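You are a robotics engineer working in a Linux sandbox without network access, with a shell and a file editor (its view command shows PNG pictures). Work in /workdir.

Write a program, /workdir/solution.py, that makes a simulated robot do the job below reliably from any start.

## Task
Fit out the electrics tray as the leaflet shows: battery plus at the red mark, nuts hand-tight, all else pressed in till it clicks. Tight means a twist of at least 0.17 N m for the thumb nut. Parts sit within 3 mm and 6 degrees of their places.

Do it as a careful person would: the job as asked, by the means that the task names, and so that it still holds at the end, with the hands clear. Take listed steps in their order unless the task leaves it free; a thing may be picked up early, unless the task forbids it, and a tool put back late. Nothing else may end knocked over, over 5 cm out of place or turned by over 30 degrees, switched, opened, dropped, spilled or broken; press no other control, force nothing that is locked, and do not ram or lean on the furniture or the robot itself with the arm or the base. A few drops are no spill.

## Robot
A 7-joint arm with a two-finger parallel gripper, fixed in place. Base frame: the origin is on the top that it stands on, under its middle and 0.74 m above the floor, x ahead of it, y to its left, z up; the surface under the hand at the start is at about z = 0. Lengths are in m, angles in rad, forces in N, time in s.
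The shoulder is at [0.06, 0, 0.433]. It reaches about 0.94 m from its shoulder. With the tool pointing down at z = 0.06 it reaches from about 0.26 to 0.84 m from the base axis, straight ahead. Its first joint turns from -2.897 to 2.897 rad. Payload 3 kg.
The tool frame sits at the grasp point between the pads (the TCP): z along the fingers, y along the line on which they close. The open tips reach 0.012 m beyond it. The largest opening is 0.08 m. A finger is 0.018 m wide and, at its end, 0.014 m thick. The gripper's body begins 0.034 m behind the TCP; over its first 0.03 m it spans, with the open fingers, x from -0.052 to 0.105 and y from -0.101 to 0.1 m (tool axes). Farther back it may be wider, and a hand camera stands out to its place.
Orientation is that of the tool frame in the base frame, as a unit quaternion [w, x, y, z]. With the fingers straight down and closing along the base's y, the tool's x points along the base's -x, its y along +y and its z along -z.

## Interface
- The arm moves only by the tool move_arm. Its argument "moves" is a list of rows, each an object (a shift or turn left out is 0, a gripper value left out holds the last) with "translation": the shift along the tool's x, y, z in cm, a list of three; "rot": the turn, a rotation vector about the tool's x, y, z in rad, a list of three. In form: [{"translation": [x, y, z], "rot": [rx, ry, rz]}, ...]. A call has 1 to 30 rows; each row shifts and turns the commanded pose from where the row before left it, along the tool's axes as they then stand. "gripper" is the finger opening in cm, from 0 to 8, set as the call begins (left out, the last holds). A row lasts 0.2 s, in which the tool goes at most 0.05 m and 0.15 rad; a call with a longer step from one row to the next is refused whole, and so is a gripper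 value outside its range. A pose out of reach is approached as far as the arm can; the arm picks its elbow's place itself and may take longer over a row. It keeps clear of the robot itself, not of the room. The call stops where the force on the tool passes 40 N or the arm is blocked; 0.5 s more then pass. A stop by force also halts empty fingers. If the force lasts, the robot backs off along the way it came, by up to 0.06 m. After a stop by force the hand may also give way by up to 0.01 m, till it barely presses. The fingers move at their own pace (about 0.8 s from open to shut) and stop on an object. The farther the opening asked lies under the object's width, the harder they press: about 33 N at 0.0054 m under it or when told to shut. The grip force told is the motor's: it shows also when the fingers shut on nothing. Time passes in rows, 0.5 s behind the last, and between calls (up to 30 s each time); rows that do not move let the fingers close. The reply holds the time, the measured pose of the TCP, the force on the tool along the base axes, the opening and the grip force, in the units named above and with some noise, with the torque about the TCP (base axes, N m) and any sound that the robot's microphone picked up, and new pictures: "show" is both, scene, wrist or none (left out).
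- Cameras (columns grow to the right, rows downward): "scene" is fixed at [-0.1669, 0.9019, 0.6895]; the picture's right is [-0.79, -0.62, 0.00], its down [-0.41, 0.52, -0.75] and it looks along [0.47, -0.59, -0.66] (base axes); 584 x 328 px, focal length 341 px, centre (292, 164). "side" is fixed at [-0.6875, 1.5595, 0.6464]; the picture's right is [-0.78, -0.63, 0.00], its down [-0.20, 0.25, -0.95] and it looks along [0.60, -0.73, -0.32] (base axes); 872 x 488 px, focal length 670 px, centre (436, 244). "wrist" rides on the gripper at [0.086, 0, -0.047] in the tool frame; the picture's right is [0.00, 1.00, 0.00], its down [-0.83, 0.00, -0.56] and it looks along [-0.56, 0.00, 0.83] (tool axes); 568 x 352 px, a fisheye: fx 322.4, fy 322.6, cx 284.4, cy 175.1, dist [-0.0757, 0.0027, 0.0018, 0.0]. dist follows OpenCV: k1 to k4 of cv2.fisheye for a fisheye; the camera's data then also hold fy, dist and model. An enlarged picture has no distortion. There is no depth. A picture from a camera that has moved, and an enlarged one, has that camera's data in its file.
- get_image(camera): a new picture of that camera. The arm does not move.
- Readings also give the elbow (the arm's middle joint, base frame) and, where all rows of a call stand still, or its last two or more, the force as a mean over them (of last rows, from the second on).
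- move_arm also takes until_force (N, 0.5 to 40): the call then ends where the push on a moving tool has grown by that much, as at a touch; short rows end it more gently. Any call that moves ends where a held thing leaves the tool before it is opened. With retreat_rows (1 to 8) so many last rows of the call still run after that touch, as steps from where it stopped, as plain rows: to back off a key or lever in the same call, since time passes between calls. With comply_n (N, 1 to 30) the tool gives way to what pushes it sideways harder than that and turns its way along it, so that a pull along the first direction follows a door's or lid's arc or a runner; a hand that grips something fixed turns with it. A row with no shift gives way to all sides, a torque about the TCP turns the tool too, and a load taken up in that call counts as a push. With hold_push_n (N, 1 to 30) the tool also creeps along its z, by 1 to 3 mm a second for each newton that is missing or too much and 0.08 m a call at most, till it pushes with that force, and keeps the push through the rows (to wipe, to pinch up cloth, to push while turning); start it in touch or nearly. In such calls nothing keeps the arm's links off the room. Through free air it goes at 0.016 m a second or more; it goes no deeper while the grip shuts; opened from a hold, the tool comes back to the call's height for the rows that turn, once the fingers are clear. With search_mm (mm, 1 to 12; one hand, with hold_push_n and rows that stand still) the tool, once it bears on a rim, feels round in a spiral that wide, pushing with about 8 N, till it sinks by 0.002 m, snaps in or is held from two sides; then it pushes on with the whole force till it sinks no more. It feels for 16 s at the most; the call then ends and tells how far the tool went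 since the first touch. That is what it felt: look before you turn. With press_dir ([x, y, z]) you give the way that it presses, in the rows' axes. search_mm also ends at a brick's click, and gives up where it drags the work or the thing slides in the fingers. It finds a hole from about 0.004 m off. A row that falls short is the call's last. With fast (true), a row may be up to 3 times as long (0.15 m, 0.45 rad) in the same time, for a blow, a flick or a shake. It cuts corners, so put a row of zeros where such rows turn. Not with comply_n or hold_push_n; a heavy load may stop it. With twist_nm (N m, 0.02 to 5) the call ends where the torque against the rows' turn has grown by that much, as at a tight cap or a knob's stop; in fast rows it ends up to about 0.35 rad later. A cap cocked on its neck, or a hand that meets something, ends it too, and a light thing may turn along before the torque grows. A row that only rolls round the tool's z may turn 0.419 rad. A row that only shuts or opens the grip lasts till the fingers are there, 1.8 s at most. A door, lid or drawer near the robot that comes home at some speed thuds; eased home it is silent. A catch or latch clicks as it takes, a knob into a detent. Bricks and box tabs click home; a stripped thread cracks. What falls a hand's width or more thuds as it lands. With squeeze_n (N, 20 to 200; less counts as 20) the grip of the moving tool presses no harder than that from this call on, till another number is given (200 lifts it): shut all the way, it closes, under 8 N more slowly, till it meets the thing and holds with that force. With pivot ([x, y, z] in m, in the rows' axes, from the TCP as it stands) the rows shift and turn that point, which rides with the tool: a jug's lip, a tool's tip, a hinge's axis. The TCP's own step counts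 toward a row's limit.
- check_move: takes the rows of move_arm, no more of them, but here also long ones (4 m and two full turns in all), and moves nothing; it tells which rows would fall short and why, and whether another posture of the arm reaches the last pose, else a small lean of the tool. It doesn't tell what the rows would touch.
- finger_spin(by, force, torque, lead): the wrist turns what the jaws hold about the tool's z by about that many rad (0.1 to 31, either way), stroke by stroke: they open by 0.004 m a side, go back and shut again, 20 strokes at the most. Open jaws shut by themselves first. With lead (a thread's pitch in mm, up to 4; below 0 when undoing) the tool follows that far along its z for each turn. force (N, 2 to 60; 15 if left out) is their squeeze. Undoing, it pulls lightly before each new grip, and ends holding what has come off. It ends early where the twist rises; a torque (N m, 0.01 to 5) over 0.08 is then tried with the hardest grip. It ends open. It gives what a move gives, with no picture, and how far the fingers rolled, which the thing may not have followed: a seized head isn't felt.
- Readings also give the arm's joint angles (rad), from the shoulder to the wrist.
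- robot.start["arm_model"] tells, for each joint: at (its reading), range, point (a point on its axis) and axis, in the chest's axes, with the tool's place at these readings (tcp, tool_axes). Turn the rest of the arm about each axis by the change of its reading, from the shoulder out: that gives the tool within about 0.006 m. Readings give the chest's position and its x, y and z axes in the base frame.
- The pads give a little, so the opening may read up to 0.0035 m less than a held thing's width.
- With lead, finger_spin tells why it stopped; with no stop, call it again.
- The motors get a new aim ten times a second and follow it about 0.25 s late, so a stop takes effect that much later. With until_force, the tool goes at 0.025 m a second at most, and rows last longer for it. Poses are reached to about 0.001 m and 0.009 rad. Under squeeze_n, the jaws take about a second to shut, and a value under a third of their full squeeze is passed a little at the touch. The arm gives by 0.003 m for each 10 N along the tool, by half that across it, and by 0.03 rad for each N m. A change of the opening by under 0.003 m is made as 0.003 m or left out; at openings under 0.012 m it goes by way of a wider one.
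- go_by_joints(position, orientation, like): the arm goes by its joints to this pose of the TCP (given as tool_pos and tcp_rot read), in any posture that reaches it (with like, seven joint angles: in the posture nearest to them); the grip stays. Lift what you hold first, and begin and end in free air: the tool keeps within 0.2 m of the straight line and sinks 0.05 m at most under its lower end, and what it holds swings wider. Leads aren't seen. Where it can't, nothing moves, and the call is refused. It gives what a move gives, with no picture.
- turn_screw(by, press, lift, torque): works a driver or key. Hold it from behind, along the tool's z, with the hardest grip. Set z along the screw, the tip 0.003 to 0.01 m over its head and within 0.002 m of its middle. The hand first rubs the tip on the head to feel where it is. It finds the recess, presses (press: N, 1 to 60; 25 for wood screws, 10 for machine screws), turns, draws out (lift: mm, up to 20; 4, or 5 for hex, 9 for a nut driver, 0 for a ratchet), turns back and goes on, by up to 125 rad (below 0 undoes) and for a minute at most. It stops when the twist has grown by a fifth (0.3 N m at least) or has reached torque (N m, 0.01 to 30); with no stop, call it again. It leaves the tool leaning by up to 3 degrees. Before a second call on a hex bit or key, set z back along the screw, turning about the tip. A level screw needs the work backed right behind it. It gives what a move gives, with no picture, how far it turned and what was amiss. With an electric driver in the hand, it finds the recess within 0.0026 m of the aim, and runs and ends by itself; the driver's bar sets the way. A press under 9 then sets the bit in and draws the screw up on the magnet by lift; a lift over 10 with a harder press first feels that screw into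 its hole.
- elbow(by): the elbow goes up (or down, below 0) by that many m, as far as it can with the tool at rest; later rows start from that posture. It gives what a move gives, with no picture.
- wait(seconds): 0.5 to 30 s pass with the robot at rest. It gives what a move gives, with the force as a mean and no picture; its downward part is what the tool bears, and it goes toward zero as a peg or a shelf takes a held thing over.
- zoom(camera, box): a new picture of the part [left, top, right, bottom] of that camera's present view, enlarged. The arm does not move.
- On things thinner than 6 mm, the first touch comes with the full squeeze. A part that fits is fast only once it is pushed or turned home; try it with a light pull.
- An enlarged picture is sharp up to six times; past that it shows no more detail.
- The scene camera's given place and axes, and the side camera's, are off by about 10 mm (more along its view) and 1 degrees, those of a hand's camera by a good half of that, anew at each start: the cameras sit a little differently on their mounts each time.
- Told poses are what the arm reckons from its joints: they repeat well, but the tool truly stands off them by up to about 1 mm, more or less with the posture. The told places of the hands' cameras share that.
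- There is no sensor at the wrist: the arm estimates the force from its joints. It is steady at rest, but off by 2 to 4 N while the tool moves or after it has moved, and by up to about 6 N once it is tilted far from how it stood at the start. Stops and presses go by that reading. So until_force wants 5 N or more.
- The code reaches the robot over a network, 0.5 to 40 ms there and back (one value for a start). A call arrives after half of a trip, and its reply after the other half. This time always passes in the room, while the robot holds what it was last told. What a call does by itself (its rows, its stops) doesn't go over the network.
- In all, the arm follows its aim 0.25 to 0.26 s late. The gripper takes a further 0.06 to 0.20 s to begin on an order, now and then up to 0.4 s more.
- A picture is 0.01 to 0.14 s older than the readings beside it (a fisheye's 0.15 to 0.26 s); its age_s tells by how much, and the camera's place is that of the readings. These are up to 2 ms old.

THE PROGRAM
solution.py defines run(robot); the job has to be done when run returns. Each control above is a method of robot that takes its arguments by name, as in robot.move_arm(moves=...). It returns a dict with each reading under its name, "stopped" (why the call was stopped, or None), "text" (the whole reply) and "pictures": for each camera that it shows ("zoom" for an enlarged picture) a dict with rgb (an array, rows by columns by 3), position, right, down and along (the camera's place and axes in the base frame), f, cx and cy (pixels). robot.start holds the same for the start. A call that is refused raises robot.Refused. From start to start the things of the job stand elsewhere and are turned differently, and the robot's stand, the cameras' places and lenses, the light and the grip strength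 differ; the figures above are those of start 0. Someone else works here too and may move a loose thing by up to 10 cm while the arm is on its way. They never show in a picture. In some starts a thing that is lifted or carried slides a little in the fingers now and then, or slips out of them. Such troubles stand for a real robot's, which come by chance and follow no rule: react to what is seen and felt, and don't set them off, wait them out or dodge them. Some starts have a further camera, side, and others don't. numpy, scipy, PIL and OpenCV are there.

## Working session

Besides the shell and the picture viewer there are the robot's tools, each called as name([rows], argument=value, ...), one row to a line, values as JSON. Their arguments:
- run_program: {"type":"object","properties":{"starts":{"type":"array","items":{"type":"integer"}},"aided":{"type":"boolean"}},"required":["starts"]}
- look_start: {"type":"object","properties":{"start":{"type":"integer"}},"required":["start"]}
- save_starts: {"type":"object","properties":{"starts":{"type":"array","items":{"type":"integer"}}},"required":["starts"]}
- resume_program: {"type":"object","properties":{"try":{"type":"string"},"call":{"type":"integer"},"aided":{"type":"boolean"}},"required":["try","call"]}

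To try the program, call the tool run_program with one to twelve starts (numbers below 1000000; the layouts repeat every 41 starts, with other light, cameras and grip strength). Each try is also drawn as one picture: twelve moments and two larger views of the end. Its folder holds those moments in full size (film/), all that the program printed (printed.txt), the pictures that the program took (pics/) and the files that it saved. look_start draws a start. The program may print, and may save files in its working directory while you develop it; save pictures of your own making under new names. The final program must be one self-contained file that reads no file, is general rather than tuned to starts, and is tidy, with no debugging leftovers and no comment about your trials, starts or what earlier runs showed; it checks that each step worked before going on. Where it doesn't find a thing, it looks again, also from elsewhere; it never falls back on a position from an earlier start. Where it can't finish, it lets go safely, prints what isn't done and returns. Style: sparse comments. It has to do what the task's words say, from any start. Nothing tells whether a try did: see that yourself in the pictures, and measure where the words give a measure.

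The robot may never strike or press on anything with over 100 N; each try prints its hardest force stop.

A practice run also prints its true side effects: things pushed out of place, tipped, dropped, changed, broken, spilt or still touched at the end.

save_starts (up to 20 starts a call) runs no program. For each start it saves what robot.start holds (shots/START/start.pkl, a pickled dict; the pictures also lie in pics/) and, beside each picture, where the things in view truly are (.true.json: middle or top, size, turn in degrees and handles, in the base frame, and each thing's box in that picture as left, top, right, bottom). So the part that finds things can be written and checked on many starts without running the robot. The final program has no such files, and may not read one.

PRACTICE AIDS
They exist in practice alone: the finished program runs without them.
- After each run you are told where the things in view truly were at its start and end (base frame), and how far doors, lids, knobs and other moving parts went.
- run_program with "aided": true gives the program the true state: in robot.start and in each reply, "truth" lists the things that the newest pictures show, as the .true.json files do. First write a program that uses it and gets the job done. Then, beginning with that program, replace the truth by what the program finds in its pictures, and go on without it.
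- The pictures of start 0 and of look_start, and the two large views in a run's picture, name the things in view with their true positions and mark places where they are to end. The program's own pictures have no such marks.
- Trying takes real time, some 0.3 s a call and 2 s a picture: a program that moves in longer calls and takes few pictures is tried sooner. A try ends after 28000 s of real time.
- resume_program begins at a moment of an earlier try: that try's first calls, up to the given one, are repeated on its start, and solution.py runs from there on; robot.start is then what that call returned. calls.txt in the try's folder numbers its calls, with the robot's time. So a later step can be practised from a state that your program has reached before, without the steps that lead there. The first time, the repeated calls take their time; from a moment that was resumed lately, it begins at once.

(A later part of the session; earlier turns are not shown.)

```bash
cd /workdir; cat src/80_fitter.py src/90_run.py
```

```text
# ---------------------------------------------------------------- handling the parts

TIGHT = 0.27
NUT_HOME = 114.0
DITHER = np.array([(0, 0, 0), (0, 0, 0), (1.3, 0, 0), (-1.3, 0, 0), (0, 1.3, 0), (0, -1.3, 0)])


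def flush(kind, G):
    """The grip once the closing fingers have turned the part onto its faces."""
    held = inv(G)
    R = held[:3, :3]
    faces = np.r_[R.T, -R.T]
    if kind.round:
        across = unit(EYE[1] - R[:, 2] * R[1, 2])
        faces = np.array([R[:, 2], -R[:, 2], across])
    face = faces[faces[:, 1].argmax()]
    held = moved(held, np.r_[0, 0, 0, unit(np.cross(face, EYE[1])) * angle_between(face, EYE[1])], kind.centre)
    reach = carry(held, kind.corners)[:, 1]
    return inv(shifted(held, -EYE[1] * (reach.max() + reach.min()) / 2))


def breadth(part):
    return np.ptp(carry(inv(part.G), part.kind.corners)[:, 1])


def upright(T, foot):
    return pose(foot, rot(2, np.arctan2(T[1, 0], T[0, 0])))


class Handler(Lookout):
    """Picks parts up, sets them down and pushes them."""

    def __init__(self, robot):
        super().__init__(robot)
        self.held = None

    def opening(self, P, width, way, obstacles):
        """How far to open the fingers round a part: as wide as the room beside it bears."""
        least = passage(P[None], width, way, obstacles)[0]
        for spare in (6, 4.5, 3.2, 2.2, 1.5):
            if passage(P[None], width, way, obstacles, spare=spare)[0] <= max(least + 0.1, tightness(spare)):
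                break
        return min(width + 2 * spare, 80)

    def hover(self, P, way=UP, height=HOVER, extra=0.0):
        """Goes to where the tool can come straight down on P from, or up to extra higher."""
        A = shifted(P, way * height)
        for more in (extra, extra / 2, 0) if extra else [0]:
            L = shifted(A, UP * more)
            q = self.posture(P, [A, L], self.fixed)[0]
            if q is not None and (not more or min(self.gaps(q[None])) > 8):
                if norm(L[:3, 3] - self.arm.T[:3, 3]) > 25 or abs(q - self.arm.q).max() > 0.3:
                    self.travel(L, q)
                elif not self.arm.line(L, 10):
                    raise Trouble('the arm was stopped on its way')
                return
        raise Trouble('a place is out of reach')

    def descend(self, P, way=UP, gap=4.0, past=0.0):
        """Comes down on P, the last part slowly; returns how far it is left short."""
        self.inspected = None
        aim = self.arm.approach(P, way, gap)
        if aim is not None:
            self.arm.feel(shifted(aim, -way * past), 5.5, 1.3)
        return (self.arm.T[:3, 3] - P[:3, 3]) @ way

    def withdraw(self, way=UP, far=HOVER):
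        self.arm.line(shifted(self.arm.T, way * far), 8)

    def retarget(self, plan):
        """The pinch on the part as it is seen from over it, or None if it has to be planned anew."""
        part, kind = plan.part, plan.part.kind
        before = part.T
        if not self.sighted(part):
            return None
        if kind.round:
            turn = spin(np.cross(before[:3, 2], part.T[:3, 2]))
            part.T = kind.placed(turn @ before[:3, :3], kind.middle(part.T))
        P = part.T @ plan.G
        planned, now = passage(np.array([plan.P, P]), plan.width, plan.way, self.around(part))
        if now > planned + 2.5:
            part.failed += [plan.P] * int(difference(kind, part.T, before) < 0.5)
            return None
        return P

    def pick(self, plan):
        part, kind, arm = plan.part, plan.part.kind, self.arm
        arm.grip(self.opening(plan.P, plan.width, plan.way, self.around(part)))
        self.hover(plan.P, plan.way, extra=0.7 * kind.radius)
        P = self.retarget(plan)
        if P is None:
            return False
        part.failed.append(P)
        part.sure = False
        arm.line(shifted(P, plan.way * HOVER), 10)
        depth = carry(part.T, kind.corners)[:, 2].max() - fingers(arm.width, arm.width).at(P).corners()[:, 2].min()
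        short = self.descend(P, plan.way, np.clip(depth + 1, 4, 14))
        if short > 2.5:
            self.withdraw(plan.way, HOVER - min(short, 20))
            raise Trouble('the fingers met something beside the ' + kind.name)
        if arm.stopped:
            arm.nudge(UP * 0.4)
        opening, part.G = arm.width, flush(kind, inv(part.T) @ arm.T)
        arm.grip(0)
        if not -4.2 < arm.width - breadth(part) < 2 + 4 * (not plan.flush) or arm.width < 0.9:
            arm.grip(opening)
            self.withdraw(plan.way)
            raise Trouble('the fingers missed the ' + kind.name)
        self.held, self.load, part.T, part.mirages = part, kind.boxes.at(inv(part.G)), None, Boxes()
        arm.feel(shifted(arm.goal, plan.way * 12), 9 + 5 * (kind is BATTERY), 2.5)
        self.withdraw(plan.way, HOVER - 8)
        self.check_hold()
        part.failed = []
        return True

    def check_hold(self):
        part = self.held
        if self.arm.width < max(breadth(part) - 6, 0.9) or 'left the tool' in self.arm.text:
            part.last = part.kind.middle(self.arm.T @ inv(part.G))
            self.held, self.load = None, Boxes()
            raise Trouble('the %s slipped from the fingers' % part.kind.name)

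    def look_at_load(self, points=(), loose=False):
        part, kind = self.held, self.held.kind
        self.check_hold()
        corners = carry(self.arm.T @ inv(part.G), kind.centre + (kind.corners - kind.centre) * 1.3)
        view = self.look(np.r_[corners, np.reshape(points, (-1, 3))], 0.28 + kind.radius / 600)
        part.G = self.in_hand(view, part, loose)[0]
        self.load = kind.boxes.at(inv(part.G))
        return view

    def release(self, T, sure=True):
        part, arm = self.held, self.arm
        arm.grip(self.opening(arm.T, breadth(part), UP, self.around(part)))
        self.held, self.load = None, Boxes()
        self.note(part, T, sure)
        self.withdraw(far=HOVER + 0.5 * part.kind.radius)

    def set_down(self, end, seat):
        part, arm = self.held, self.arm
        T = self.free_spot(part, end, breadth(part), arm.T[:3, 3], seat)
        self.hover(T @ part.G, height=20)
        self.look_at_load(T[:3, 3] + CORNERS * (20, 20, 0))
        P = T @ part.G
        level = clearance(fingers(arm.width, arm.width + 12) + HAND, P, GROUND).min() > -0.8
        if not level:
            P = pose(P[:3, 3], arm.T[:3, :3])
            P = shifted(P, UP * (part.kind.lowest(T) - part.kind.lowest(P @ inv(part.G))))
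        arm.line(shifted(P, UP * 20), 10)
        arm.feel(shifted(P, UP * 4), 7, 4)
        arm.feel(shifted(P, -UP * 2.5), 5.5, 1.3)
        self.check_hold()
        short = arm.T[2, 3] - P[2, 3]
        arm.line(shifted(arm.T, UP * 0.3))
        part.moves += 1
        self.release(pose((arm.T @ inv(part.G))[:3, 3] * (1, 1, 0) + UP * T[2, 3], T[:3, :3]), level and short < 2.5)

    def push(self, plan):
        part, arm = plan.part, self.arm
        arm.grip(0)
        self.hover(plan.P, plan.way)
        part.failed.append(plan.P)
        part.sure = False
        if self.descend(plan.P, plan.way, 10) > 2.5:
            self.withdraw(plan.way, 20)
            raise Trouble('the fingers met something beside the ' + part.kind.name)
        if arm.stopped:
            arm.nudge(UP * 0.6)
        start, along = arm.T[:3, 3], unit(plan.push)
        arm.feel(shifted(arm.goal, plan.push), 10, 3)
        self.note(part, shifted(part.T, along * max(norm(arm.T[:3, 3] - start) - 2.5, 0)), False)
        arm.nudge(-along * 3)
        self.withdraw(plan.way if passage(arm.T[None], 0, UP, self.around(part), spare=0)[0] > 3 else UP)


class Fitter(Handler):
    """Fills the seats."""

    def __init__(self, robot):
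        super().__init__(robot)
        self.steps = leaflet()

    def align_seat(self, seat, view):
        """A cap's seat goes with the battery."""
        battery = self.parts[0]
        patch = Patch(view, seat.T[:3, 3], 90, 'grey', 0.3, self.boxes(battery) + self.load.at(self.arm.T), 'red')
        T = fit(BATTERY.shape, [patch], battery.T, [0.8, 0.8, 0.3, 1e-5, 1e-5, 0.01], (2, 1.5, 1, 0.7))
        seat.T[:2, 3] = carry(T, [(-40 if seat.kind is RED_CAP else 40, -9, 0)])[0, :2]

    def line_up(self, end, goal):
        """Looks at the held part over its goal; returns the tool's end pose, or None if the grip does not allow it."""
        part = self.held
        room, height = self.goal_costs(part, goal, part.G[None])[2], goal.entry + 12 - end[2, 3]
        planned = room((end @ part.G)[None], breadth(part))[0]
        self.hover(end @ part.G, height=height)
        mouth = goal.T[:3, 3] * (1, 1, 0) + UP * goal.entry
        view = self.look_at_load(mouth + CORNERS * (part.kind.radius + 20) * (1, 1, 0))
        if part.kind in (RED_CAP, BLACK_CAP):
            self.align_seat(goal, view)
            end[:2, 3] = goal.T[:2, 3]
        for lift in (0, 0.7, 1.4) if isinstance(goal, Slot) else [0]:
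            P = shifted(end @ part.G, UP * lift)
            if room(P[None], breadth(part))[0] < min(planned + 2.5, 16):
                self.arm.line(shifted(P, UP * (height - lift)), 10)
                return P
        return None

    def park(self, end, slot):
        """Stands the held fuse in a slot; tells whether that worked."""
        part, P = self.held, self.line_up(end, slot)
        if P is None:
            return False
        self.descend(P, gap=max(slot.entry + 0.5 - end[2, 3], 1))
        self.check_hold()
        if (self.arm.T @ inv(part.G))[2, 3] > slot.entry - 1.5:
            self.withdraw(far=10)
            return False
        part.moves += 1
        self.release(upright(end, slot.T[:3, 3]), False)
        return True

    def drive(self, P, seat):
        """Pushes the held part into its seat; returns how far it is left short."""
        arm, depth = self.arm, seat.entry - seat.T[2, 3]
        aim = arm.approach(P, UP, depth + 1)
        if aim is not None:
            if not seat.clicks:
                arm.feel(shifted(aim, -UP * 3), 7 + 4 * (seat.kind is BATTERY), 2)
            elif arm.feel(shifted(aim, UP * min(6, depth)), 9, 2) < 3:
                arm.line(shifted(aim, -UP * 8), 1.2, until_force=16)
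                if not arm.clicked and arm.T[2, 3] < P[2, 3] + 6 and seat.kind not in FUSES.values():
                    arm.line(shifted(aim, -UP * 12), 1.2, until_force=31)
        return arm.T[2, 3] - P[2, 3]

    def insert(self, end, seat):
        """Puts the held part into its seat; tells whether that worked."""
        part, arm = self.held, self.arm
        arm.sounds.clear()
        for attempt, offset in enumerate(DITHER):
            P = self.line_up(end, seat)
            if P is None:
                return False
            short = self.drive(shifted(P, offset), seat)
            if short > 2 and not arm.clicked and attempt % 2 and part.kind not in FUSES.values():
                arm.line(arm.T, hold_push_n=10, search_mm=3, press_dir=(-arm.T[2, :3]).tolist())
                short = arm.T[2, 3] - P[2, 3]
            self.check_hold()
            if arm.clicked or short < (1 if seat.clicks else 2):
                arm.line(shifted(arm.T, UP * 0.3))
                seat.clicked, seat.tries = arm.clicked, 0
                self.release(upright(end, (arm.T @ inv(part.G))[:3, 3] * (1, 1, 0) + UP * seat.T[2, 3]))
                self.sighted(part)
                return True
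            self.withdraw(far=seat.entry + 12 - seat.T[2, 3] - short)
        return False

    def deliver(self, seat, plan=None):
        """Takes the held part towards the seat, or else sets it down."""
        part = self.held
        for attempt in range(4):
            plan = plan or self.ending(part, breadth(part), seat if attempt < 3 else None)
            if plan.cost == np.inf:
                end = level_with(part.kind, self.arm.T @ inv(part.G))[0]
                return self.set_down(shifted(end, -part.kind.middle(end) * (1, 1, 0) - UP * part.kind.lowest(end)), None)
            if not plan.goal:
                return self.set_down(plan.end, seat)
            if (self.insert if plan.goal is seat else self.park)(plan.end.copy(), plan.goal):
                return
            plan = None

    def upright_over(self, point, width, part):
        """The easiest pose of the tool, fingers down, at a point."""
        P = pose(point, tool(around(24)))
        costs = 0.15 * norm(P[:, :3, 0] - self.arm.T[:3, 0]) + passage(P, width, UP, self.around(part), spare=0)
        best, _ = cheapest(costs, [lambda i: self.strain(P[i])])
        if best is None:
            raise Trouble('there is no room over the ' + part.kind.name)
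        return P[best]

    def press(self, part, seat):
        """Presses a part home with shut fingers; tells whether it went all the way."""
        arm, kind = self.arm, part.kind
        top = seat.T[:3, 3] + UP * (kind.top + TIP)
        raised = max(carry(part.T, kind.corners)[:, 2].max() + TIP - top[2], 0)
        P = self.upright_over(top, 0, part)
        arm.grip(0)
        self.hover(P, height=raised + 15)
        arm.sounds.clear()
        aim = arm.approach(P, UP, raised + 2)
        for force in (20, 32) if seat.clicks else [12]:
            if aim is not None and not arm.clicked:
                arm.line(shifted(aim, -UP * 13), 1.2, until_force=force)
        short = arm.T[2, 3] - top[2]
        seat.clicked |= arm.clicked
        self.withdraw(far=HOVER + 0.5 * kind.radius)
        self.inspected = None
        part.T = upright(part.T, seat.T[:3, 3] + UP * short * (short > 1.5 and not arm.clicked))
        self.sighted(part)
        return abs(short) < 1.5

    def screw(self, seat):
        """Turns a nut some way down its stud, with the fingers above the battery's posts; tells whether it is tight."""
        part, arm = seat.part, self.arm
        P = self.upright_over(seat.T[:3, 3] * (1, 1, 0) + UP * (max(part.T[2, 3] + 6.5, 124) + TIP), 33, part)
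        arm.grip(34)
        self.hover(P, height=18)
        self.look(seat.T[:3, 3] + CORNERS * (45, 45, 0))
        if self.descend(P, gap=9) > 2:
            self.withdraw(far=15)
            raise Trouble('the fingers met something beside a nut')
        rolled, tight = arm.twirl(15, TIGHT)
        part.T = upright(part.T, np.r_[seat.T[:2, 3], max(part.T[2, 3] - rolled / 2 / PI, NUT_HOME)])
        self.withdraw()
        return tight and part.T[2, 3] < NUT_HOME + 1

    def tighten(self, seats):
        """Turns the nuts by turns, so that the bar stays level, till each stays tight."""
        firm = 0
        for seat in seats * 8:
            try:
                firm = firm + 1 if self.screw(seat) else 0
            except Trouble as trouble:
                print('Setback:', trouble)
            if firm == 3:
                return
        raise Trouble('the nuts did not come tight')

    def finish(self, part, seat):
        """Sees to a part that has entered its seat."""
        seat.tries += 1
        home = seat.has(part.T) and (seat.clicked or not seat.clicks)
        if not home and part.kind is not NUT:
            home = self.press(part, seat) or seat.clicked
        if home and part.sure and seat.has(part.T):
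            part.seat, seat.part = seat, part

    def advance(self, seat):
        """Takes one step towards filling the seat."""
        self.slots = {}
        if self.held:
            return self.deliver(seat if self.held.kind is seat.kind else None)
        for part in self.parts:
            if part.T is None and part.last is not None:
                return self.hunt(part)
        part = min((p for p in self.parts if p.kind is seat.kind and not p.seat), key=lambda p: p.remoteness(seat))
        if part.T is None:
            return self.hunt(part)
        if not part.sure:
            return self.inspect(part)
        if seat.takes(part.T) and seat.tries < 3:
            return self.finish(part, seat)
        seat.clicked = False
        plan = self.next_step(part, seat)
        if plan.cost == np.inf:
            part.sure = False
            raise Trouble('there is no way to take hold of the ' + part.kind.name)
        if not plan.part.sure or (plan.push is not None and plan.part is not self.inspected):
            self.inspect(plan.part)
        elif plan.push is not None:
            self.push(plan)
        elif self.pick(plan):
            if not plan.flush:
                self.look_at_load(loose=True)
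            self.deliver(seat if plan.part is part else None, plan if plan.flush else None)

    def fill(self, seat):
        setbacks = 0
        for _ in range(30):
            if seat.part or setbacks > 5:
                break
            try:
                self.advance(seat)
            except (Trouble, self.robot.Refused) as trouble:
                print('Setback:', trouble)
                setbacks += 1
                self.recover()

    def recover(self):
        if self.held:
            try:
                self.check_hold()
            except Trouble:
                pass
        if min(self.gaps(self.arm.q[None])) < 6:
            self.withdraw(far=20)

    def review(self, seats):
        """Looks over filled seats; one whose part is not in it counts as empty again."""
        centre, views = np.mean([seat.T[:3, 3] for seat in seats], 0), []
        corners = np.concatenate([seat.kind.boxes.at(seat.T).corners() for seat in seats])
        for bearing in (-PI / 2, 0, PI):
            if len(views) < 2:
                views += self.look_from(bearing, centre, 130 + np.ptp(corners[:, 0]) * 0.7, corners, 0.4)
        self.inspected = None
        for seat in seats:
            part, T = seat.part, seat.part.T
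            if not self.sighted(part, views):
                self.inspect(part)
            if part.T is None or not seat.has(part.T):
                part.seat, seat.part, seat.clicked, seat.tries = None, None, False, 0
            else:
                part.T = T

    def prepare(self):
        self.find_tray()
        self.loose = ANYWHERE
        self.take_stock(self.calibrate())
        self.loose = Boxes()
        if any(part.T is None for part in self.parts):
            self.survey_anew()

    def complete(self, seats, shown=()):
        for _ in range(3):
            for seat in [*shown, *seats]:
                self.fill(seat)
            if shown and all(seat.part for seat in shown):
                self.review(shown)
            if all(seat.part for seat in [*shown, *seats]):
                return
        raise Trouble('a step could not be finished')

    def work(self):
        self.prepare()
        for seats in self.steps:
            self.complete(seats, seats * (seats is self.steps[0]))
            if seats[0].kind is NUT:
                self.tighten(seats)
        self.complete([], sum(self.steps[1:], []))


def run(robot):
    fitter = Fitter(robot)
    try:
        fitter.work()
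    except (Trouble, robot.Refused) as trouble:
        print('Stopped:', trouble)
    missing = [seat.kind.name for seats in fitter.steps for seat in seats if not seat.part]
    print('Not fitted: ' + ', '.join(missing) if missing else 'The tray is fitted out.')
    fitter.withdraw(far=80)
```

```bash
cd /workdir; cat src/47_search.py; cat dev/seg.py dev/spy.py dev/lg.sh dev/st.py dev/build.sh
```

```text
# ---------------------------------------------------------------- finding parts in pictures

TABLE = (-530, 530, -260, 232)
PRINTED = sum([Boxes.block(w + 3, d + 3, (24, 26), x, y) for x, y, w, d in LABELS], Boxes())


class Find:
    """A pose of a part, and how well the pictures bear it out."""

    def __init__(self, kind, T, patches, resting):
        if kind is NUT and T[2, 2] < 0:
            T = T @ pose(2 * kind.centre, rot(0, PI))
        self.kind, self.T, self.resting = kind, T, resting
        good, due = support(kind.shape, patches, T)
        self.share = good / max(due, 0.25 * kind.radius * len(patches), 3 * kind.radius)
        self.hidden = due < 4 * kind.radius
        sunk = -min(clearance(kind.boxes, T, NESTS)[0, 0], clearance(kind.boxes, T, GROUND).min())
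        afloat = clearance(kind.boxes, T, GROUND + patches[0].blockers).min()
        self.score = ((good - 0.45 * due + 0.03 * due * resting * (1 + 0.7 * T[2, 2])) / kind.radius
                      - max(sunk - 1.5, 0) - np.clip(0.3 * (afloat - 1.5), 0, 1.2))


def ground_level(points, things=Boxes()):
    """The height of the floor, or of a broad and level thing on it, under each point."""
    broad = (things.T[:, 2, 2] > 0.99) & (things.h.min(1) > 11) & (things.h[:, 0] > 50) & (things.T[:, 2, 3] < 80)
    floors = GROUND + Boxes(things.T[broad], things.h[broad])
    inside = (abs(floors.local(points)) <= floors.h)[..., :2].all(-1)
    return (inside * (floors.T[:, 2, 3] + floors.h[:, 2])).max(-1)


def level_with(kind, T):
    """T turned onto the nearest face that the part can rest on, and the angle that this takes."""
    ups = kind.rests[:, 2]
    if kind.round:
        ups = np.array([UP, -UP, unit(T[2, :3] * (1, 1, 0))])
    else:
        ups = np.r_[ups, -ups]
    up = T[:3, :3] @ ups[(ups @ T[2, :3]).argmax()]
    angle = angle_between(up, UP)
    return moved(T, np.r_[0, 0, 0, unit(np.cross(up, UP)) * angle], kind.centre), angle


def refine(kind, patches, T, resting, reach=None, rise=0.5):
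    reach = reach or 1.2 * kind.slack
    turn = reach / kind.radius
    spread = [reach, reach, rise, 1e-5, 1e-5, turn] if resting else [reach] * 3 + [2 * turn] * 3
    for reaches in ((reach, 0.7 * reach), (max(0.45 * reach, 1), 0.9, 0.7)):
        T = fit(kind.shape, patches, T, spread, reaches, kind.centre)
    return Find(kind, T, patches, resting)


def settle(kind, patches, T, reach=None):
    """The best pose near T: free, or at rest on a face."""
    free = refine(kind, patches, T, False, reach)
    flat, angle = level_with(kind, free.T)
    if angle > 0.2:
        return free
    low, level = kind.lowest(flat), ground_level(kind.middle(flat), patches[0].blockers)
    flat = shifted(flat, UP * (level - low) * (abs(level - low) < 2.5))
    return max(free, refine(kind, patches, flat, True, 1.5), key=lambda find: find.score)


def patches_round(kind, views, centre, radius, blockers):
    probes = centre + grid((-1, 1), (-1, 1), [0]) * min(radius, 15)
    blockers = blockers.near(centre, radius + 90)
    views = [view for view in views if view.holds(view.project(probes)).sum() > 2]
    return [Patch(view, centre, radius + 6, kind.colour, 0.3 + kind.radius / 250, blockers, kind.accent) for view in views]


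def colour_votes(kind, views, points, ignored):
    """How much of the part's colour the views show round each point."""
    total, count = np.zeros(points.shape[:-1]), np.zeros(points.shape[:-1])
    for view in views:
        k = min(1, norm(view.middle - view.eye) / view.f)
        uv = view.project(points)
        if not view.holds(uv).any():
            continue
        small = cv2.resize(view.rgb, None, fx=k, fy=k, interpolation=cv2.INTER_AREA) * view.gains
        valid = cv2.resize(view.valid, small.shape[1::-1], interpolation=cv2.INTER_NEAREST)
        for corners in carry(inv(view.T), (ignored + view.blockers).corners()).reshape(-1, 8, 3):
            if corners[:, 2].min() > 5:
                cv2.fillConvexPoly(valid, cv2.convexHull((view.pixel(corners) * k).astype(np.int32)), 0)
        maps = np.dstack([belief(tone(small, kind.colour.replace('black', 'grey'))) * valid, valid]).astype(np.float32)
        maps = cv2.GaussianBlur(maps, (0, 0), 0.45 * np.sort(kind.boxes.h[0])[1])
        votes = np.array([sample(maps, layer) for layer in (uv + 0.5) * k - 0.5]) * view.holds(uv)[..., None]
        total += votes[..., 0]
        count += votes[..., 1]
    return total / (count + 0.25)


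def best_few(kind, patches, rotations, middles, count):
    """The best-supported combinations of a rotation and a place for the part's middle."""
    centre = middles.mean(0)
    poses = kind.placed(rotations[0], centre + rotations[1][:, None] * UP)
    scores = sum(patch.sweep(kind.rough, poses, middles - centre, kind.slack) for patch in patches)
    where, tops = scores.argmax(1), scores.max(1)
    poses = shifted(poses, middles[where] - centre)
    probes = carry(poses, [kind.centre - UP * kind.radius, kind.centre + UP * kind.radius])
    across = poses[:, :3, 0] * (kind.fold > 0)
    chosen = []
    while len(chosen) < count and tops.max() > 0:
        i = tops.argmax()
        chosen.append(poses[i])
        aligned = across @ across[i] if kind.fold == 1 else abs(across @ across[i])
        tops[(norm(probes - probes[i]).max(1) < 0.55 * kind.radius) & (aligned >= 0.85 * aligned[i])] = 0
    return chosen


def best_of(kind, finds, known):
    finds = [find for find in finds if find and clearance(kind.boxes, find.T, known).min() > -3]
    return max(finds, key=lambda find: find.score, default=None)


def search_among(kind, views, places, middles, known, sure=0.75):
    """The best pose of a part that rests on one of the places or leans with its middle at one of the middles."""
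    centre = places.mean(0) + UP * kind.heights.mean()
    patches = patches_round(kind, views, centre, norm(places - places.mean(0)).max() + kind.radius, FITTINGS + known)
    if not patches:
        return None
    finds = [refine(kind, patches, T, True) for lift in ((0, 6.5) if kind is BAR else (0,))
             for T in best_few(kind, patches, (kind.resting, kind.heights), places + UP * lift, 4)]
    best = best_of(kind, finds, known)
    best = best and best_of(kind, [best, settle(kind, patches, best.T)], known)
    if not best or best.share < sure:
        rotations = kind.leaning()
        leaning = best_few(kind, patches, (rotations, np.zeros(len(rotations))), middles, 5)
        best = best_of(kind, [best] + [settle(kind, patches, T) for T in leaning], known)
    return best


def floor_of(region, step, things=Boxes()):
    X, Y = np.meshgrid(np.arange(*region[:2], step), np.arange(*region[2:], step))
    return np.dstack([X, Y, ground_level(np.dstack([X, Y, 0 * X]), things)])


def search_near(kind, views, centre, reach, known, sure=0.75):
    offsets = steps(reach, kind.slack)
    places = centre + grid(offsets, offsets, [0])
    places[:, 2] = ground_level(places, known)
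    return search_among(kind, views, places, centre + grid(*[steps(1, 1) * 1.5 * kind.slack] * 3), known, sure)


def search_by_colour(kind, views, region, known, ignored):
    floor = floor_of(region, kind.slack, known)
    levels = np.arange(kind.heights.min(), kind.heights.max() + 8, 1.5 * kind.slack)
    ignored = ignored + known + (Boxes(GROUND.T[2], GROUND.h[2] + (0, 0, 14)) if kind.colour not in HUES else PRINTED)
    votes = colour_votes(kind, views, floor + UP * levels[:, None, None, None], ignored)
    peaks = votes.max(0)
    count, labels = cv2.connectedComponents((peaks > 0.3).astype(np.uint8))
    best = None
    for mask in sorted((labels == i for i in range(1, count)), key=lambda mask: -np.sort(peaks[mask])[-12:].sum())[:6]:
        mask = mask & (peaks > 0.6 * peaks[mask].max())
        places = floor[cv2.dilate(mask.astype(np.uint8), np.ones((3, 3), np.uint8)) > 0]
        k, n = np.unravel_index(np.argsort(-votes[:, mask].ravel())[:60], (len(levels), mask.sum()))
        best = best_of(kind, [best, search_among(kind, views, places, floor[mask][n] + UP * levels[k, None], known)], known)
        if best and best.share > 0.8:
            break
    return best


def search_by_outline(kind, views, region, known, ignored):
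    """Tries resting poses all over the region, whatever the colours."""
    floor = floor_of(region, 1.3 * kind.slack, known)
    tops = []
    for strip in np.array_split(floor, floor.shape[0] // 28 + 1):
        for tile in np.array_split(strip, floor.shape[1] // 28 + 1, 1):
            places = tile.reshape(-1, 3)
            places = places[(known + ignored).distance(places + UP * kind.heights.min()).min(1) > kind.core.min()]
            centre = tile.mean((0, 1))
            patches = patches_round(kind, views, centre, np.ptp(tile[..., :2], axis=(0, 1)).max() * 0.7 + kind.radius, Boxes())
            if len(places) and patches:
                poses = kind.placed(kind.resting, centre + kind.heights[:, None] * UP)
                scores = sum(patch.sweep(kind.rough, poses, places - centre, kind.slack) for patch in patches)
                i, j = np.unravel_index(scores.argmax(), scores.shape)
                tops.append((scores[i, j] / np.sqrt(len(patches)), kind.middle(poses[i]) + places[j] - centre))
    tops.sort(key=lambda top: -top[0])
    return best_of(kind, [search_near(kind, views, middle, 2 * kind.slack, known) for _, middle in tops[:4]], known)


def search(kind, views, region, known, ignored):
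    """The best pose of a part of this kind in the region, or None."""
    best = search_by_colour(kind, views, region, known, ignored)
    if not best or best.share < 0.62:
        best = best_of(kind, [best, search_by_outline(kind, views, region, known, ignored)], known)
    return best

LIMIT=1700
SEGS=[0]
def HOOK(S,log):
    _l=leaflet
    init=Fitter.__init__
    def init2(self,r):
        init(self,r)
        k=SEGS[int(r.start['pictures']['wrist']['rgb'].sum())%len(SEGS)]
        log('SEGMENT',k); print('SEGMENT',k)
        st=self.steps
        self.steps=[st[:2],st[2:4],st[4:],st,st[2:]][k]
    Fitter.__init__=init2

import pickle, time, traceback, sys as _sys
_run = run
def run(robot):
    LOG=open('log.txt','w'); S={'t':0,'n':0,'truth':[],'depth':0,'F':None,'views':[],'t0':time.time(),'cpu':time.process_time()}
    np.set_printoptions(precision=1,suppress=True,linewidth=200)
    def log(*a):
        LOG.write('%4d %4.0f %s%s\n'%(S['n'],S['t'],' '*S['depth'],' '.join(str(x) for x in a))); LOG.flush()
    known=('t:','tool_pos','tcp_rot','ft_force','wrist_torque','grip_width','finger_force','joint angles','elbow','chest position','chest axes','joints allow','mean force','stops so far')
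    class R:
        Refused=robot.Refused; start=robot.start
        def __getattr__(s,k):
            f=getattr(robot,k)
            def g(**kw):
                try: r=f(**kw)
                except robot.Refused as e: log('!refused',k,str(e)[:150]); raise
                S['n']+=1
                S['t']=r.get('t',S['t'])
                if r.get('truth'): S['truth']=r['truth']
                if k in('move_arm','go_by_joints','finger_spin'):
                    ex=[l[:130] for l in r['text'].split('\n') if l and not l.startswith(known)]
                    F=S['F']
                    if ex and F: log('.',k[:4],(F.arm.base@np.r_[np.array(r['tool_pos'])*1000,1])[:3],'F',np.array(r['ft_force']),'w%.1f'%(r['grip_width']*1000),[e.replace('the force on the tool changed by as much as was asked','UF').split('; the')[0] for e in ex])
                return r
            return g
    SHORT={'scooter battery':'battery','hold-down bar':'bar','five amp fuse':'5 A fuse','ten amp fuse':'10 A fuse','fifteen amp fuse':'15 A fuse','twenty amp fuse':'20 A fuse','thirty amp fuse':'30 A fuse','thumb nut':'thumb nut','terminal cap':'cap','square relay':'relay','ignition unit':'ignition unit','finned regulator':'regulator','round flasher':'flasher','fuse cover':'fuse cover'}
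    def mid(kind,T): return carry(T,[(kind.corners.min(0)+kind.corners.max(0))/2])[0]
    def tru(kind,T):
        F=S['F']; ts=[t for t in S['truth'] if SHORT.get(t['name'])==kind.name.replace('red ','').replace('black ','')]
        if not ts or T is None: return ''
        B=getattr(F,'true_base',None)
        if B is None:
            b=inv(F.nominal); a=np.round(np.arctan2(b[1,0],b[0,0])/(PI/4))*PI/4
            c=min([(285,280),(235,380),(470,68),(285,380),(285,180),(400,-4),(380,-235),(380,-285),(435,103)],key=lambda c:norm(b[:2,3]-c))
            B=F.true_base=inv(pose((*c,0),rot(2,a)))
        m=mid(kind,T); cs=[carry(B,[np.array(t['centre'])*1000])[0] for t in ts]; i=int(np.argmin(norm(np.array(cs)-m)))
        return 'ERR%s tilt %d/%d'%(m-cs[i],np.degrees(angle_between(T[:3,2],UP)),ts[i]['tilt'])
    def show(x):
        if isinstance(x,Part): return '<%s %s>'%(x.kind.name,None if x.T is None else mid(x.kind,x.T))
        if isinstance(x,Seat): return '[%s %d]'%(x.kind.name,x.T[0,3])
        if isinstance(x,Find): return 'Find(%s z%s %.2f %s) %s'%(mid(x.kind,x.T),x.T[:3,2].round(2).tolist(),x.share,'R' if x.resting else 'free',tru(x.kind,x.T))
        if isinstance(x,Plan):
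            if x.cost==np.inf and not hasattr(x,'end'): return 'Plan(none)'
            d=x.__dict__; return 'Plan(%.1f %s)'%(x.cost,' '.join([d['part'].kind.name if 'part' in d else '','P='+show(d['P']) if 'P' in d else '','push%s'%d['push'] if d.get('push') is not None else ('%s%d^%.0f'%(type(d['goal']).__name__,d['goal'].T[0,3],d['end'][2,3]-d['goal'].T[2,3]) if d.get('goal') else 'floor'),'w%.0f'%d['width'] if 'width' in d else '','' if d.get('flush',True) else 'SKEW']))
        if isinstance(x,np.ndarray) and x.shape==(4,4): return '%s/y%d,t%d'%(x[:3,3],np.degrees(np.arctan2(x[1,1],x[0,1]))-90,np.degrees(np.arccos(np.clip(-x[2,2],-1,1)))*np.sign(x[2,0]+1e-9))
        if isinstance(x,(float,np.floating)): return '%.2f'%x
        if isinstance(x,(tuple,)): return '('+','.join(show(y) for y in x)+')'
        if isinstance(x,(list,View,Boxes)): return '_'
        return str(x)
    def wrap(cls,name,before=True):
        f=getattr(cls,name)
        def g(self,*a,**k):
            args=' '.join(show(x) for x in a); t0=time.process_time()
            if before: log(name,args)
            S['depth']+=1
            try: r=f(self,*a,**k)
            except Exception as e: S['depth']-=1; log('!'+name,type(e).__name__,e); raise
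            S['depth']-=1; dt=time.process_time()-t0
            if not before or r is not None: log(('=' if before else name+' '+args+' ='),show(r),'(%.0fs cpu)'%dt if dt>3 and not before else '')
            return r
        setattr(cls,name,g)
    for n in 'pick insert park set_down press screw push inspect hunt finish recover release review'.split(): wrap(Fitter,n)
    for n in 'next_step descend drive locate ending free_spot'.split(): wrap(Fitter,n,False)
    def world(F): return [(p.kind.name,p.T,bool(p.seat),p.sure) for p in F.parts]
    _look=Fitter.look; _hand=Fitter.in_hand; _sighted=Fitter.sighted; _seek=Fitter.seek; _zoom=Fitter.zoom
    def zoom(self,boxes):
        v=_zoom(self,boxes); v.id=len(S['views']); S['views'].append([v,None]); S['views'][-1][1]=dict(n=S['n'],world=world(self),tool=self.arm.T,truth=S['truth'],q=self.arm.q)
        if v.id>14:
            old=S['views'][v.id-14]; old[0]=pack(old[0])
        return v
    def pack(v):
        if isinstance(v,dict): return v
        d=dict(v.__dict__); d['rgb']=cv2.imencode('.jpg',v.rgb,[1,95,cv2.IMWRITE_JPEG_SAMPLING_FACTOR,cv2.IMWRITE_JPEG_SAMPLING_FACTOR_444])[1]; d['valid']=cv2.imencode('.png',v.valid)[1]; d['blockers']=(v.blockers.T,v.blockers.h); return d
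    def look(self,*a,**k):
        v=_look(self,*a,**k); d=self.arm.base@inv(self.nominal); m=v.middle
        S['views'][v.id][1].update(tool=self.arm.T,held=self.held and (self.held.kind.name,self.held.G))
        log('view',v.id,v.rgb.shape[:2],'drift',carry(d,[m])[0]-m,'tool',show(self.arm.T)); return v
    def in_hand(self,view,part,loose=False):
        G=part.G; G2,share=_hand(self,view,part,loose); k=part.kind; D=inv(G2)@G
        S['views'][view.id][1]['G2']=G2
        log('in_hand %.2f'%share,'shift',k.middle(inv(G2))-k.middle(inv(G)),'turn',np.degrees(spin_of(D[:3,:3])),'w%.1f'%self.arm.width,tru(k,self.arm.T@inv(G2))); return G2,share
    def sighted(self,part,views=None):
        T=part.T; S['last']=None; r=_sighted(self,part,views); f=S['last']
        if f: S['views'][-1][1]['find']=(part.kind.name,f.T)
        log('sighted',part.kind.name if views else '',r,show(f),'HIDDEN' if f and f.hidden else '','moved %.1f'%difference(part.kind,f.T,T) if f else ''); return r
    _refine=refine; _search=search
    def refine2(*a,**k):
        S['last']=_refine(*a,**k); return S['last']
    def search2(*a,**k):
        S['note']=_search(*a,**k); return S['note']
    globals().update(refine=refine2,search=search2)
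    def seek(self,part,views,region):
        t0=time.process_time(); S['note']=None; _seek(self,part,views,region); log('seek',part.kind.name,show(S['note']).split('ERR')[0],'%.0fs'%(time.process_time()-t0))
    Fitter.look=look; Fitter.in_hand=in_hand; Fitter.sighted=sighted; Fitter.seek=seek; Fitter.zoom=zoom
    _init=Fitter.__init__
    def init(self,r): _init(self,r); S['F']=self
    Fitter.__init__=init
    _adv=Fitter.advance
    def advance(self,seat):
        if seat is not S.get('seat'): log('######',show(seat)); S['seat']=seat
        st={k:v for k,v in self.__dict__.items() if k in('mount','correction','gains','nominal','lens')}
        st.update(world=world(self),n=S['n'],base=self.arm.base,start={k:robot.start[k] for k in('arm_model','chest position') if k in robot.start},held=self.held and (self.parts.index(self.held),self.held.G),seats=[self.parts.index(s.part) if s.part else None for s in sum(self.steps,[])],q=self.arm.q,moves=[p.moves for p in self.parts])
        S.setdefault('states',[]).append(st)
        if time.time()-S['t0']>globals().get('LIMIT',4000): raise KeyboardInterrupt
        return _adv(self,seat)
    Fitter.advance=advance
    if 'STATE' in globals():
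        st=STATE; S['n']=st['call']
        R.start={**st['start'],**robot.start,'pictures':{'wrist':st['lens']}}
        def prepare(F):
            for k in('mount','correction','gains','nominal'): setattr(F,k,st[k])
            F.arm.base=F.nominal; F.stand=STAND.at(F.nominal); F.fixed=GROUND+FITTINGS+ROOM+F.stand; F.arm.base=st['base']
            for p,(name,T,seated,sure) in zip(F.parts,st['world']): p.T=T; p.sure=sure; p.last=None if T is None else p.kind.middle(T)
            for s,i in zip(sum(F.steps,[]),st['seats']):
                if i is not None: s.part=F.parts[i]; s.part.seat=s
            if st['held']: F.held=F.parts[st['held'][0]]; F.held.G=st['held'][1]; F.held.T=None; F.load=F.held.kind.boxes.at(inv(F.held.G))
            if 'EXPERIMENT' in globals():
                EXPERIMENT(F,log,S); raise KeyboardInterrupt
        Fitter.prepare=prepare
    if 'HOOK' in globals(): HOOK(S,log)
    try: _run(R())
    except KeyboardInterrupt: pass
    except BaseException: log(traceback.format_exc()); print(traceback.format_exc()[-600:])
    finally:
        print('robot %.0f s, real %.0f s, cpu %.0f s, calls %d'%(S['t'],time.time()-S['t0'],time.process_time()-S['cpu'],S['n']))
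        pickle.dump(dict(views=[(pack(v),m) for v,m in S['views']],states=S.get('states',[])),open('spy.pkl','wb'))
#!/bin/bash
# lg.sh run [from call] [to call]: compact log
awk -v a=${2:-0} -v b=${3:-99999} '$1+0>=a && $1+0<=b' /workdir/runs/$1/log.txt | python3 -c "
import sys,re
last=None;view=''
for l in sys.stdin:
    l=l.rstrip()
    m=re.match(r'\s*(\d+)\s+(\d+) (.*)',l)
    if not m: print(l); continue
    n,t,r=m.groups(); s=r.strip()
    if s.startswith('view'): view+='v'+s.split()[1]+' '; continue
    if s.startswith(('seek','release','= True','finish','pick ','recover')) and not (s.startswith('seek') and int(n)>70): continue
    r=re.sub(r'\s+',' ',r).replace('[ ','[').replace(' ]',']').replace('. ',' ').replace('.]',']').replace('stopped in row ','r').replace('[0 0 1] ','')
    r=re.sub(r'z\[([-\d.]+), ([-\d.]+), ([-\d.]+)\] ',lambda m:'' if float(m[3])>0.995 else 'z%s,%s,%s '%m.groups(),r)
    r=re.sub(r'next_step <[^>]*> \[[^\]]*\] =','next',r); r=re.sub(r'locate <[^>]*> _ =','locate',r); r=re.sub(r'^ ?(insert|park|set_down) \S+ \S+ \S+/\S+',r'\1',r); r=re.sub(r'descend \[[^\]]*\]/\S+','descend',r); r=re.sub(r'drive \[[^\]]*\]/\S+ \[[^\]]*\]','drive',r); r=r.replace('Find(','(').replace('Plan(','(')
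    if r==last: continue
    last=r; print(n,view+r.strip()[:190]); view=''
"
# st.py: offline Fitter in the state of a run
from sv import *
def state(run,call,D=None):
    D=D or spy(run); st=[s for s in D['states'] if s['n']<=call][-1]; start=int(run.split('start')[1])
    M=Mock(0); M.start={**M.start,**st['start']}; M.J=Joints(M.start)
    F=Fitter(M)
    for k in('mount','correction','gains','nominal'): setattr(F,k,st[k])
    F.arm.base=F.nominal; F.stand=STAND.at(F.nominal); F.fixed=GROUND+FITTINGS+ROOM+F.stand; F.arm.base=st['base']
    ms=[m for v,m in D['views'] if m['n']<=call]; m=ms[-1]
    world=m['world'] if m['n']>st['n'] else st['world']
    for p,(name,T,seated,sure) in zip(F.parts,world): p.T=T; p.sure=sure; p.last=None if T is None else p.kind.middle(T)
    for s,i in zip(sum(F.steps,[]),st['seats']):
        if i is not None: s.part=F.parts[i]; s.part.seat=s
    if st['held']: F.held=F.parts[st['held'][0]]; F.held.G=st['held'][1]; F.held.T=None; F.load=F.held.kind.boxes.at(inv(F.held.G))
    M.q=np.array(st['q'] if 'q' in st and st['n']>=m['n'] else m['q']); F.arm.read(M.reply()); F.arm.aim=F.arm.told
    F.D=D
    return F
#!/bin/bash
# build.sh [extra files]: src/*.py + extras -> solution.py
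cd /workdir; cat src/[0-9]*.py "$@" > solution.py; python3 -c "import ast;ast.parse(open('solution.py').read())"
```

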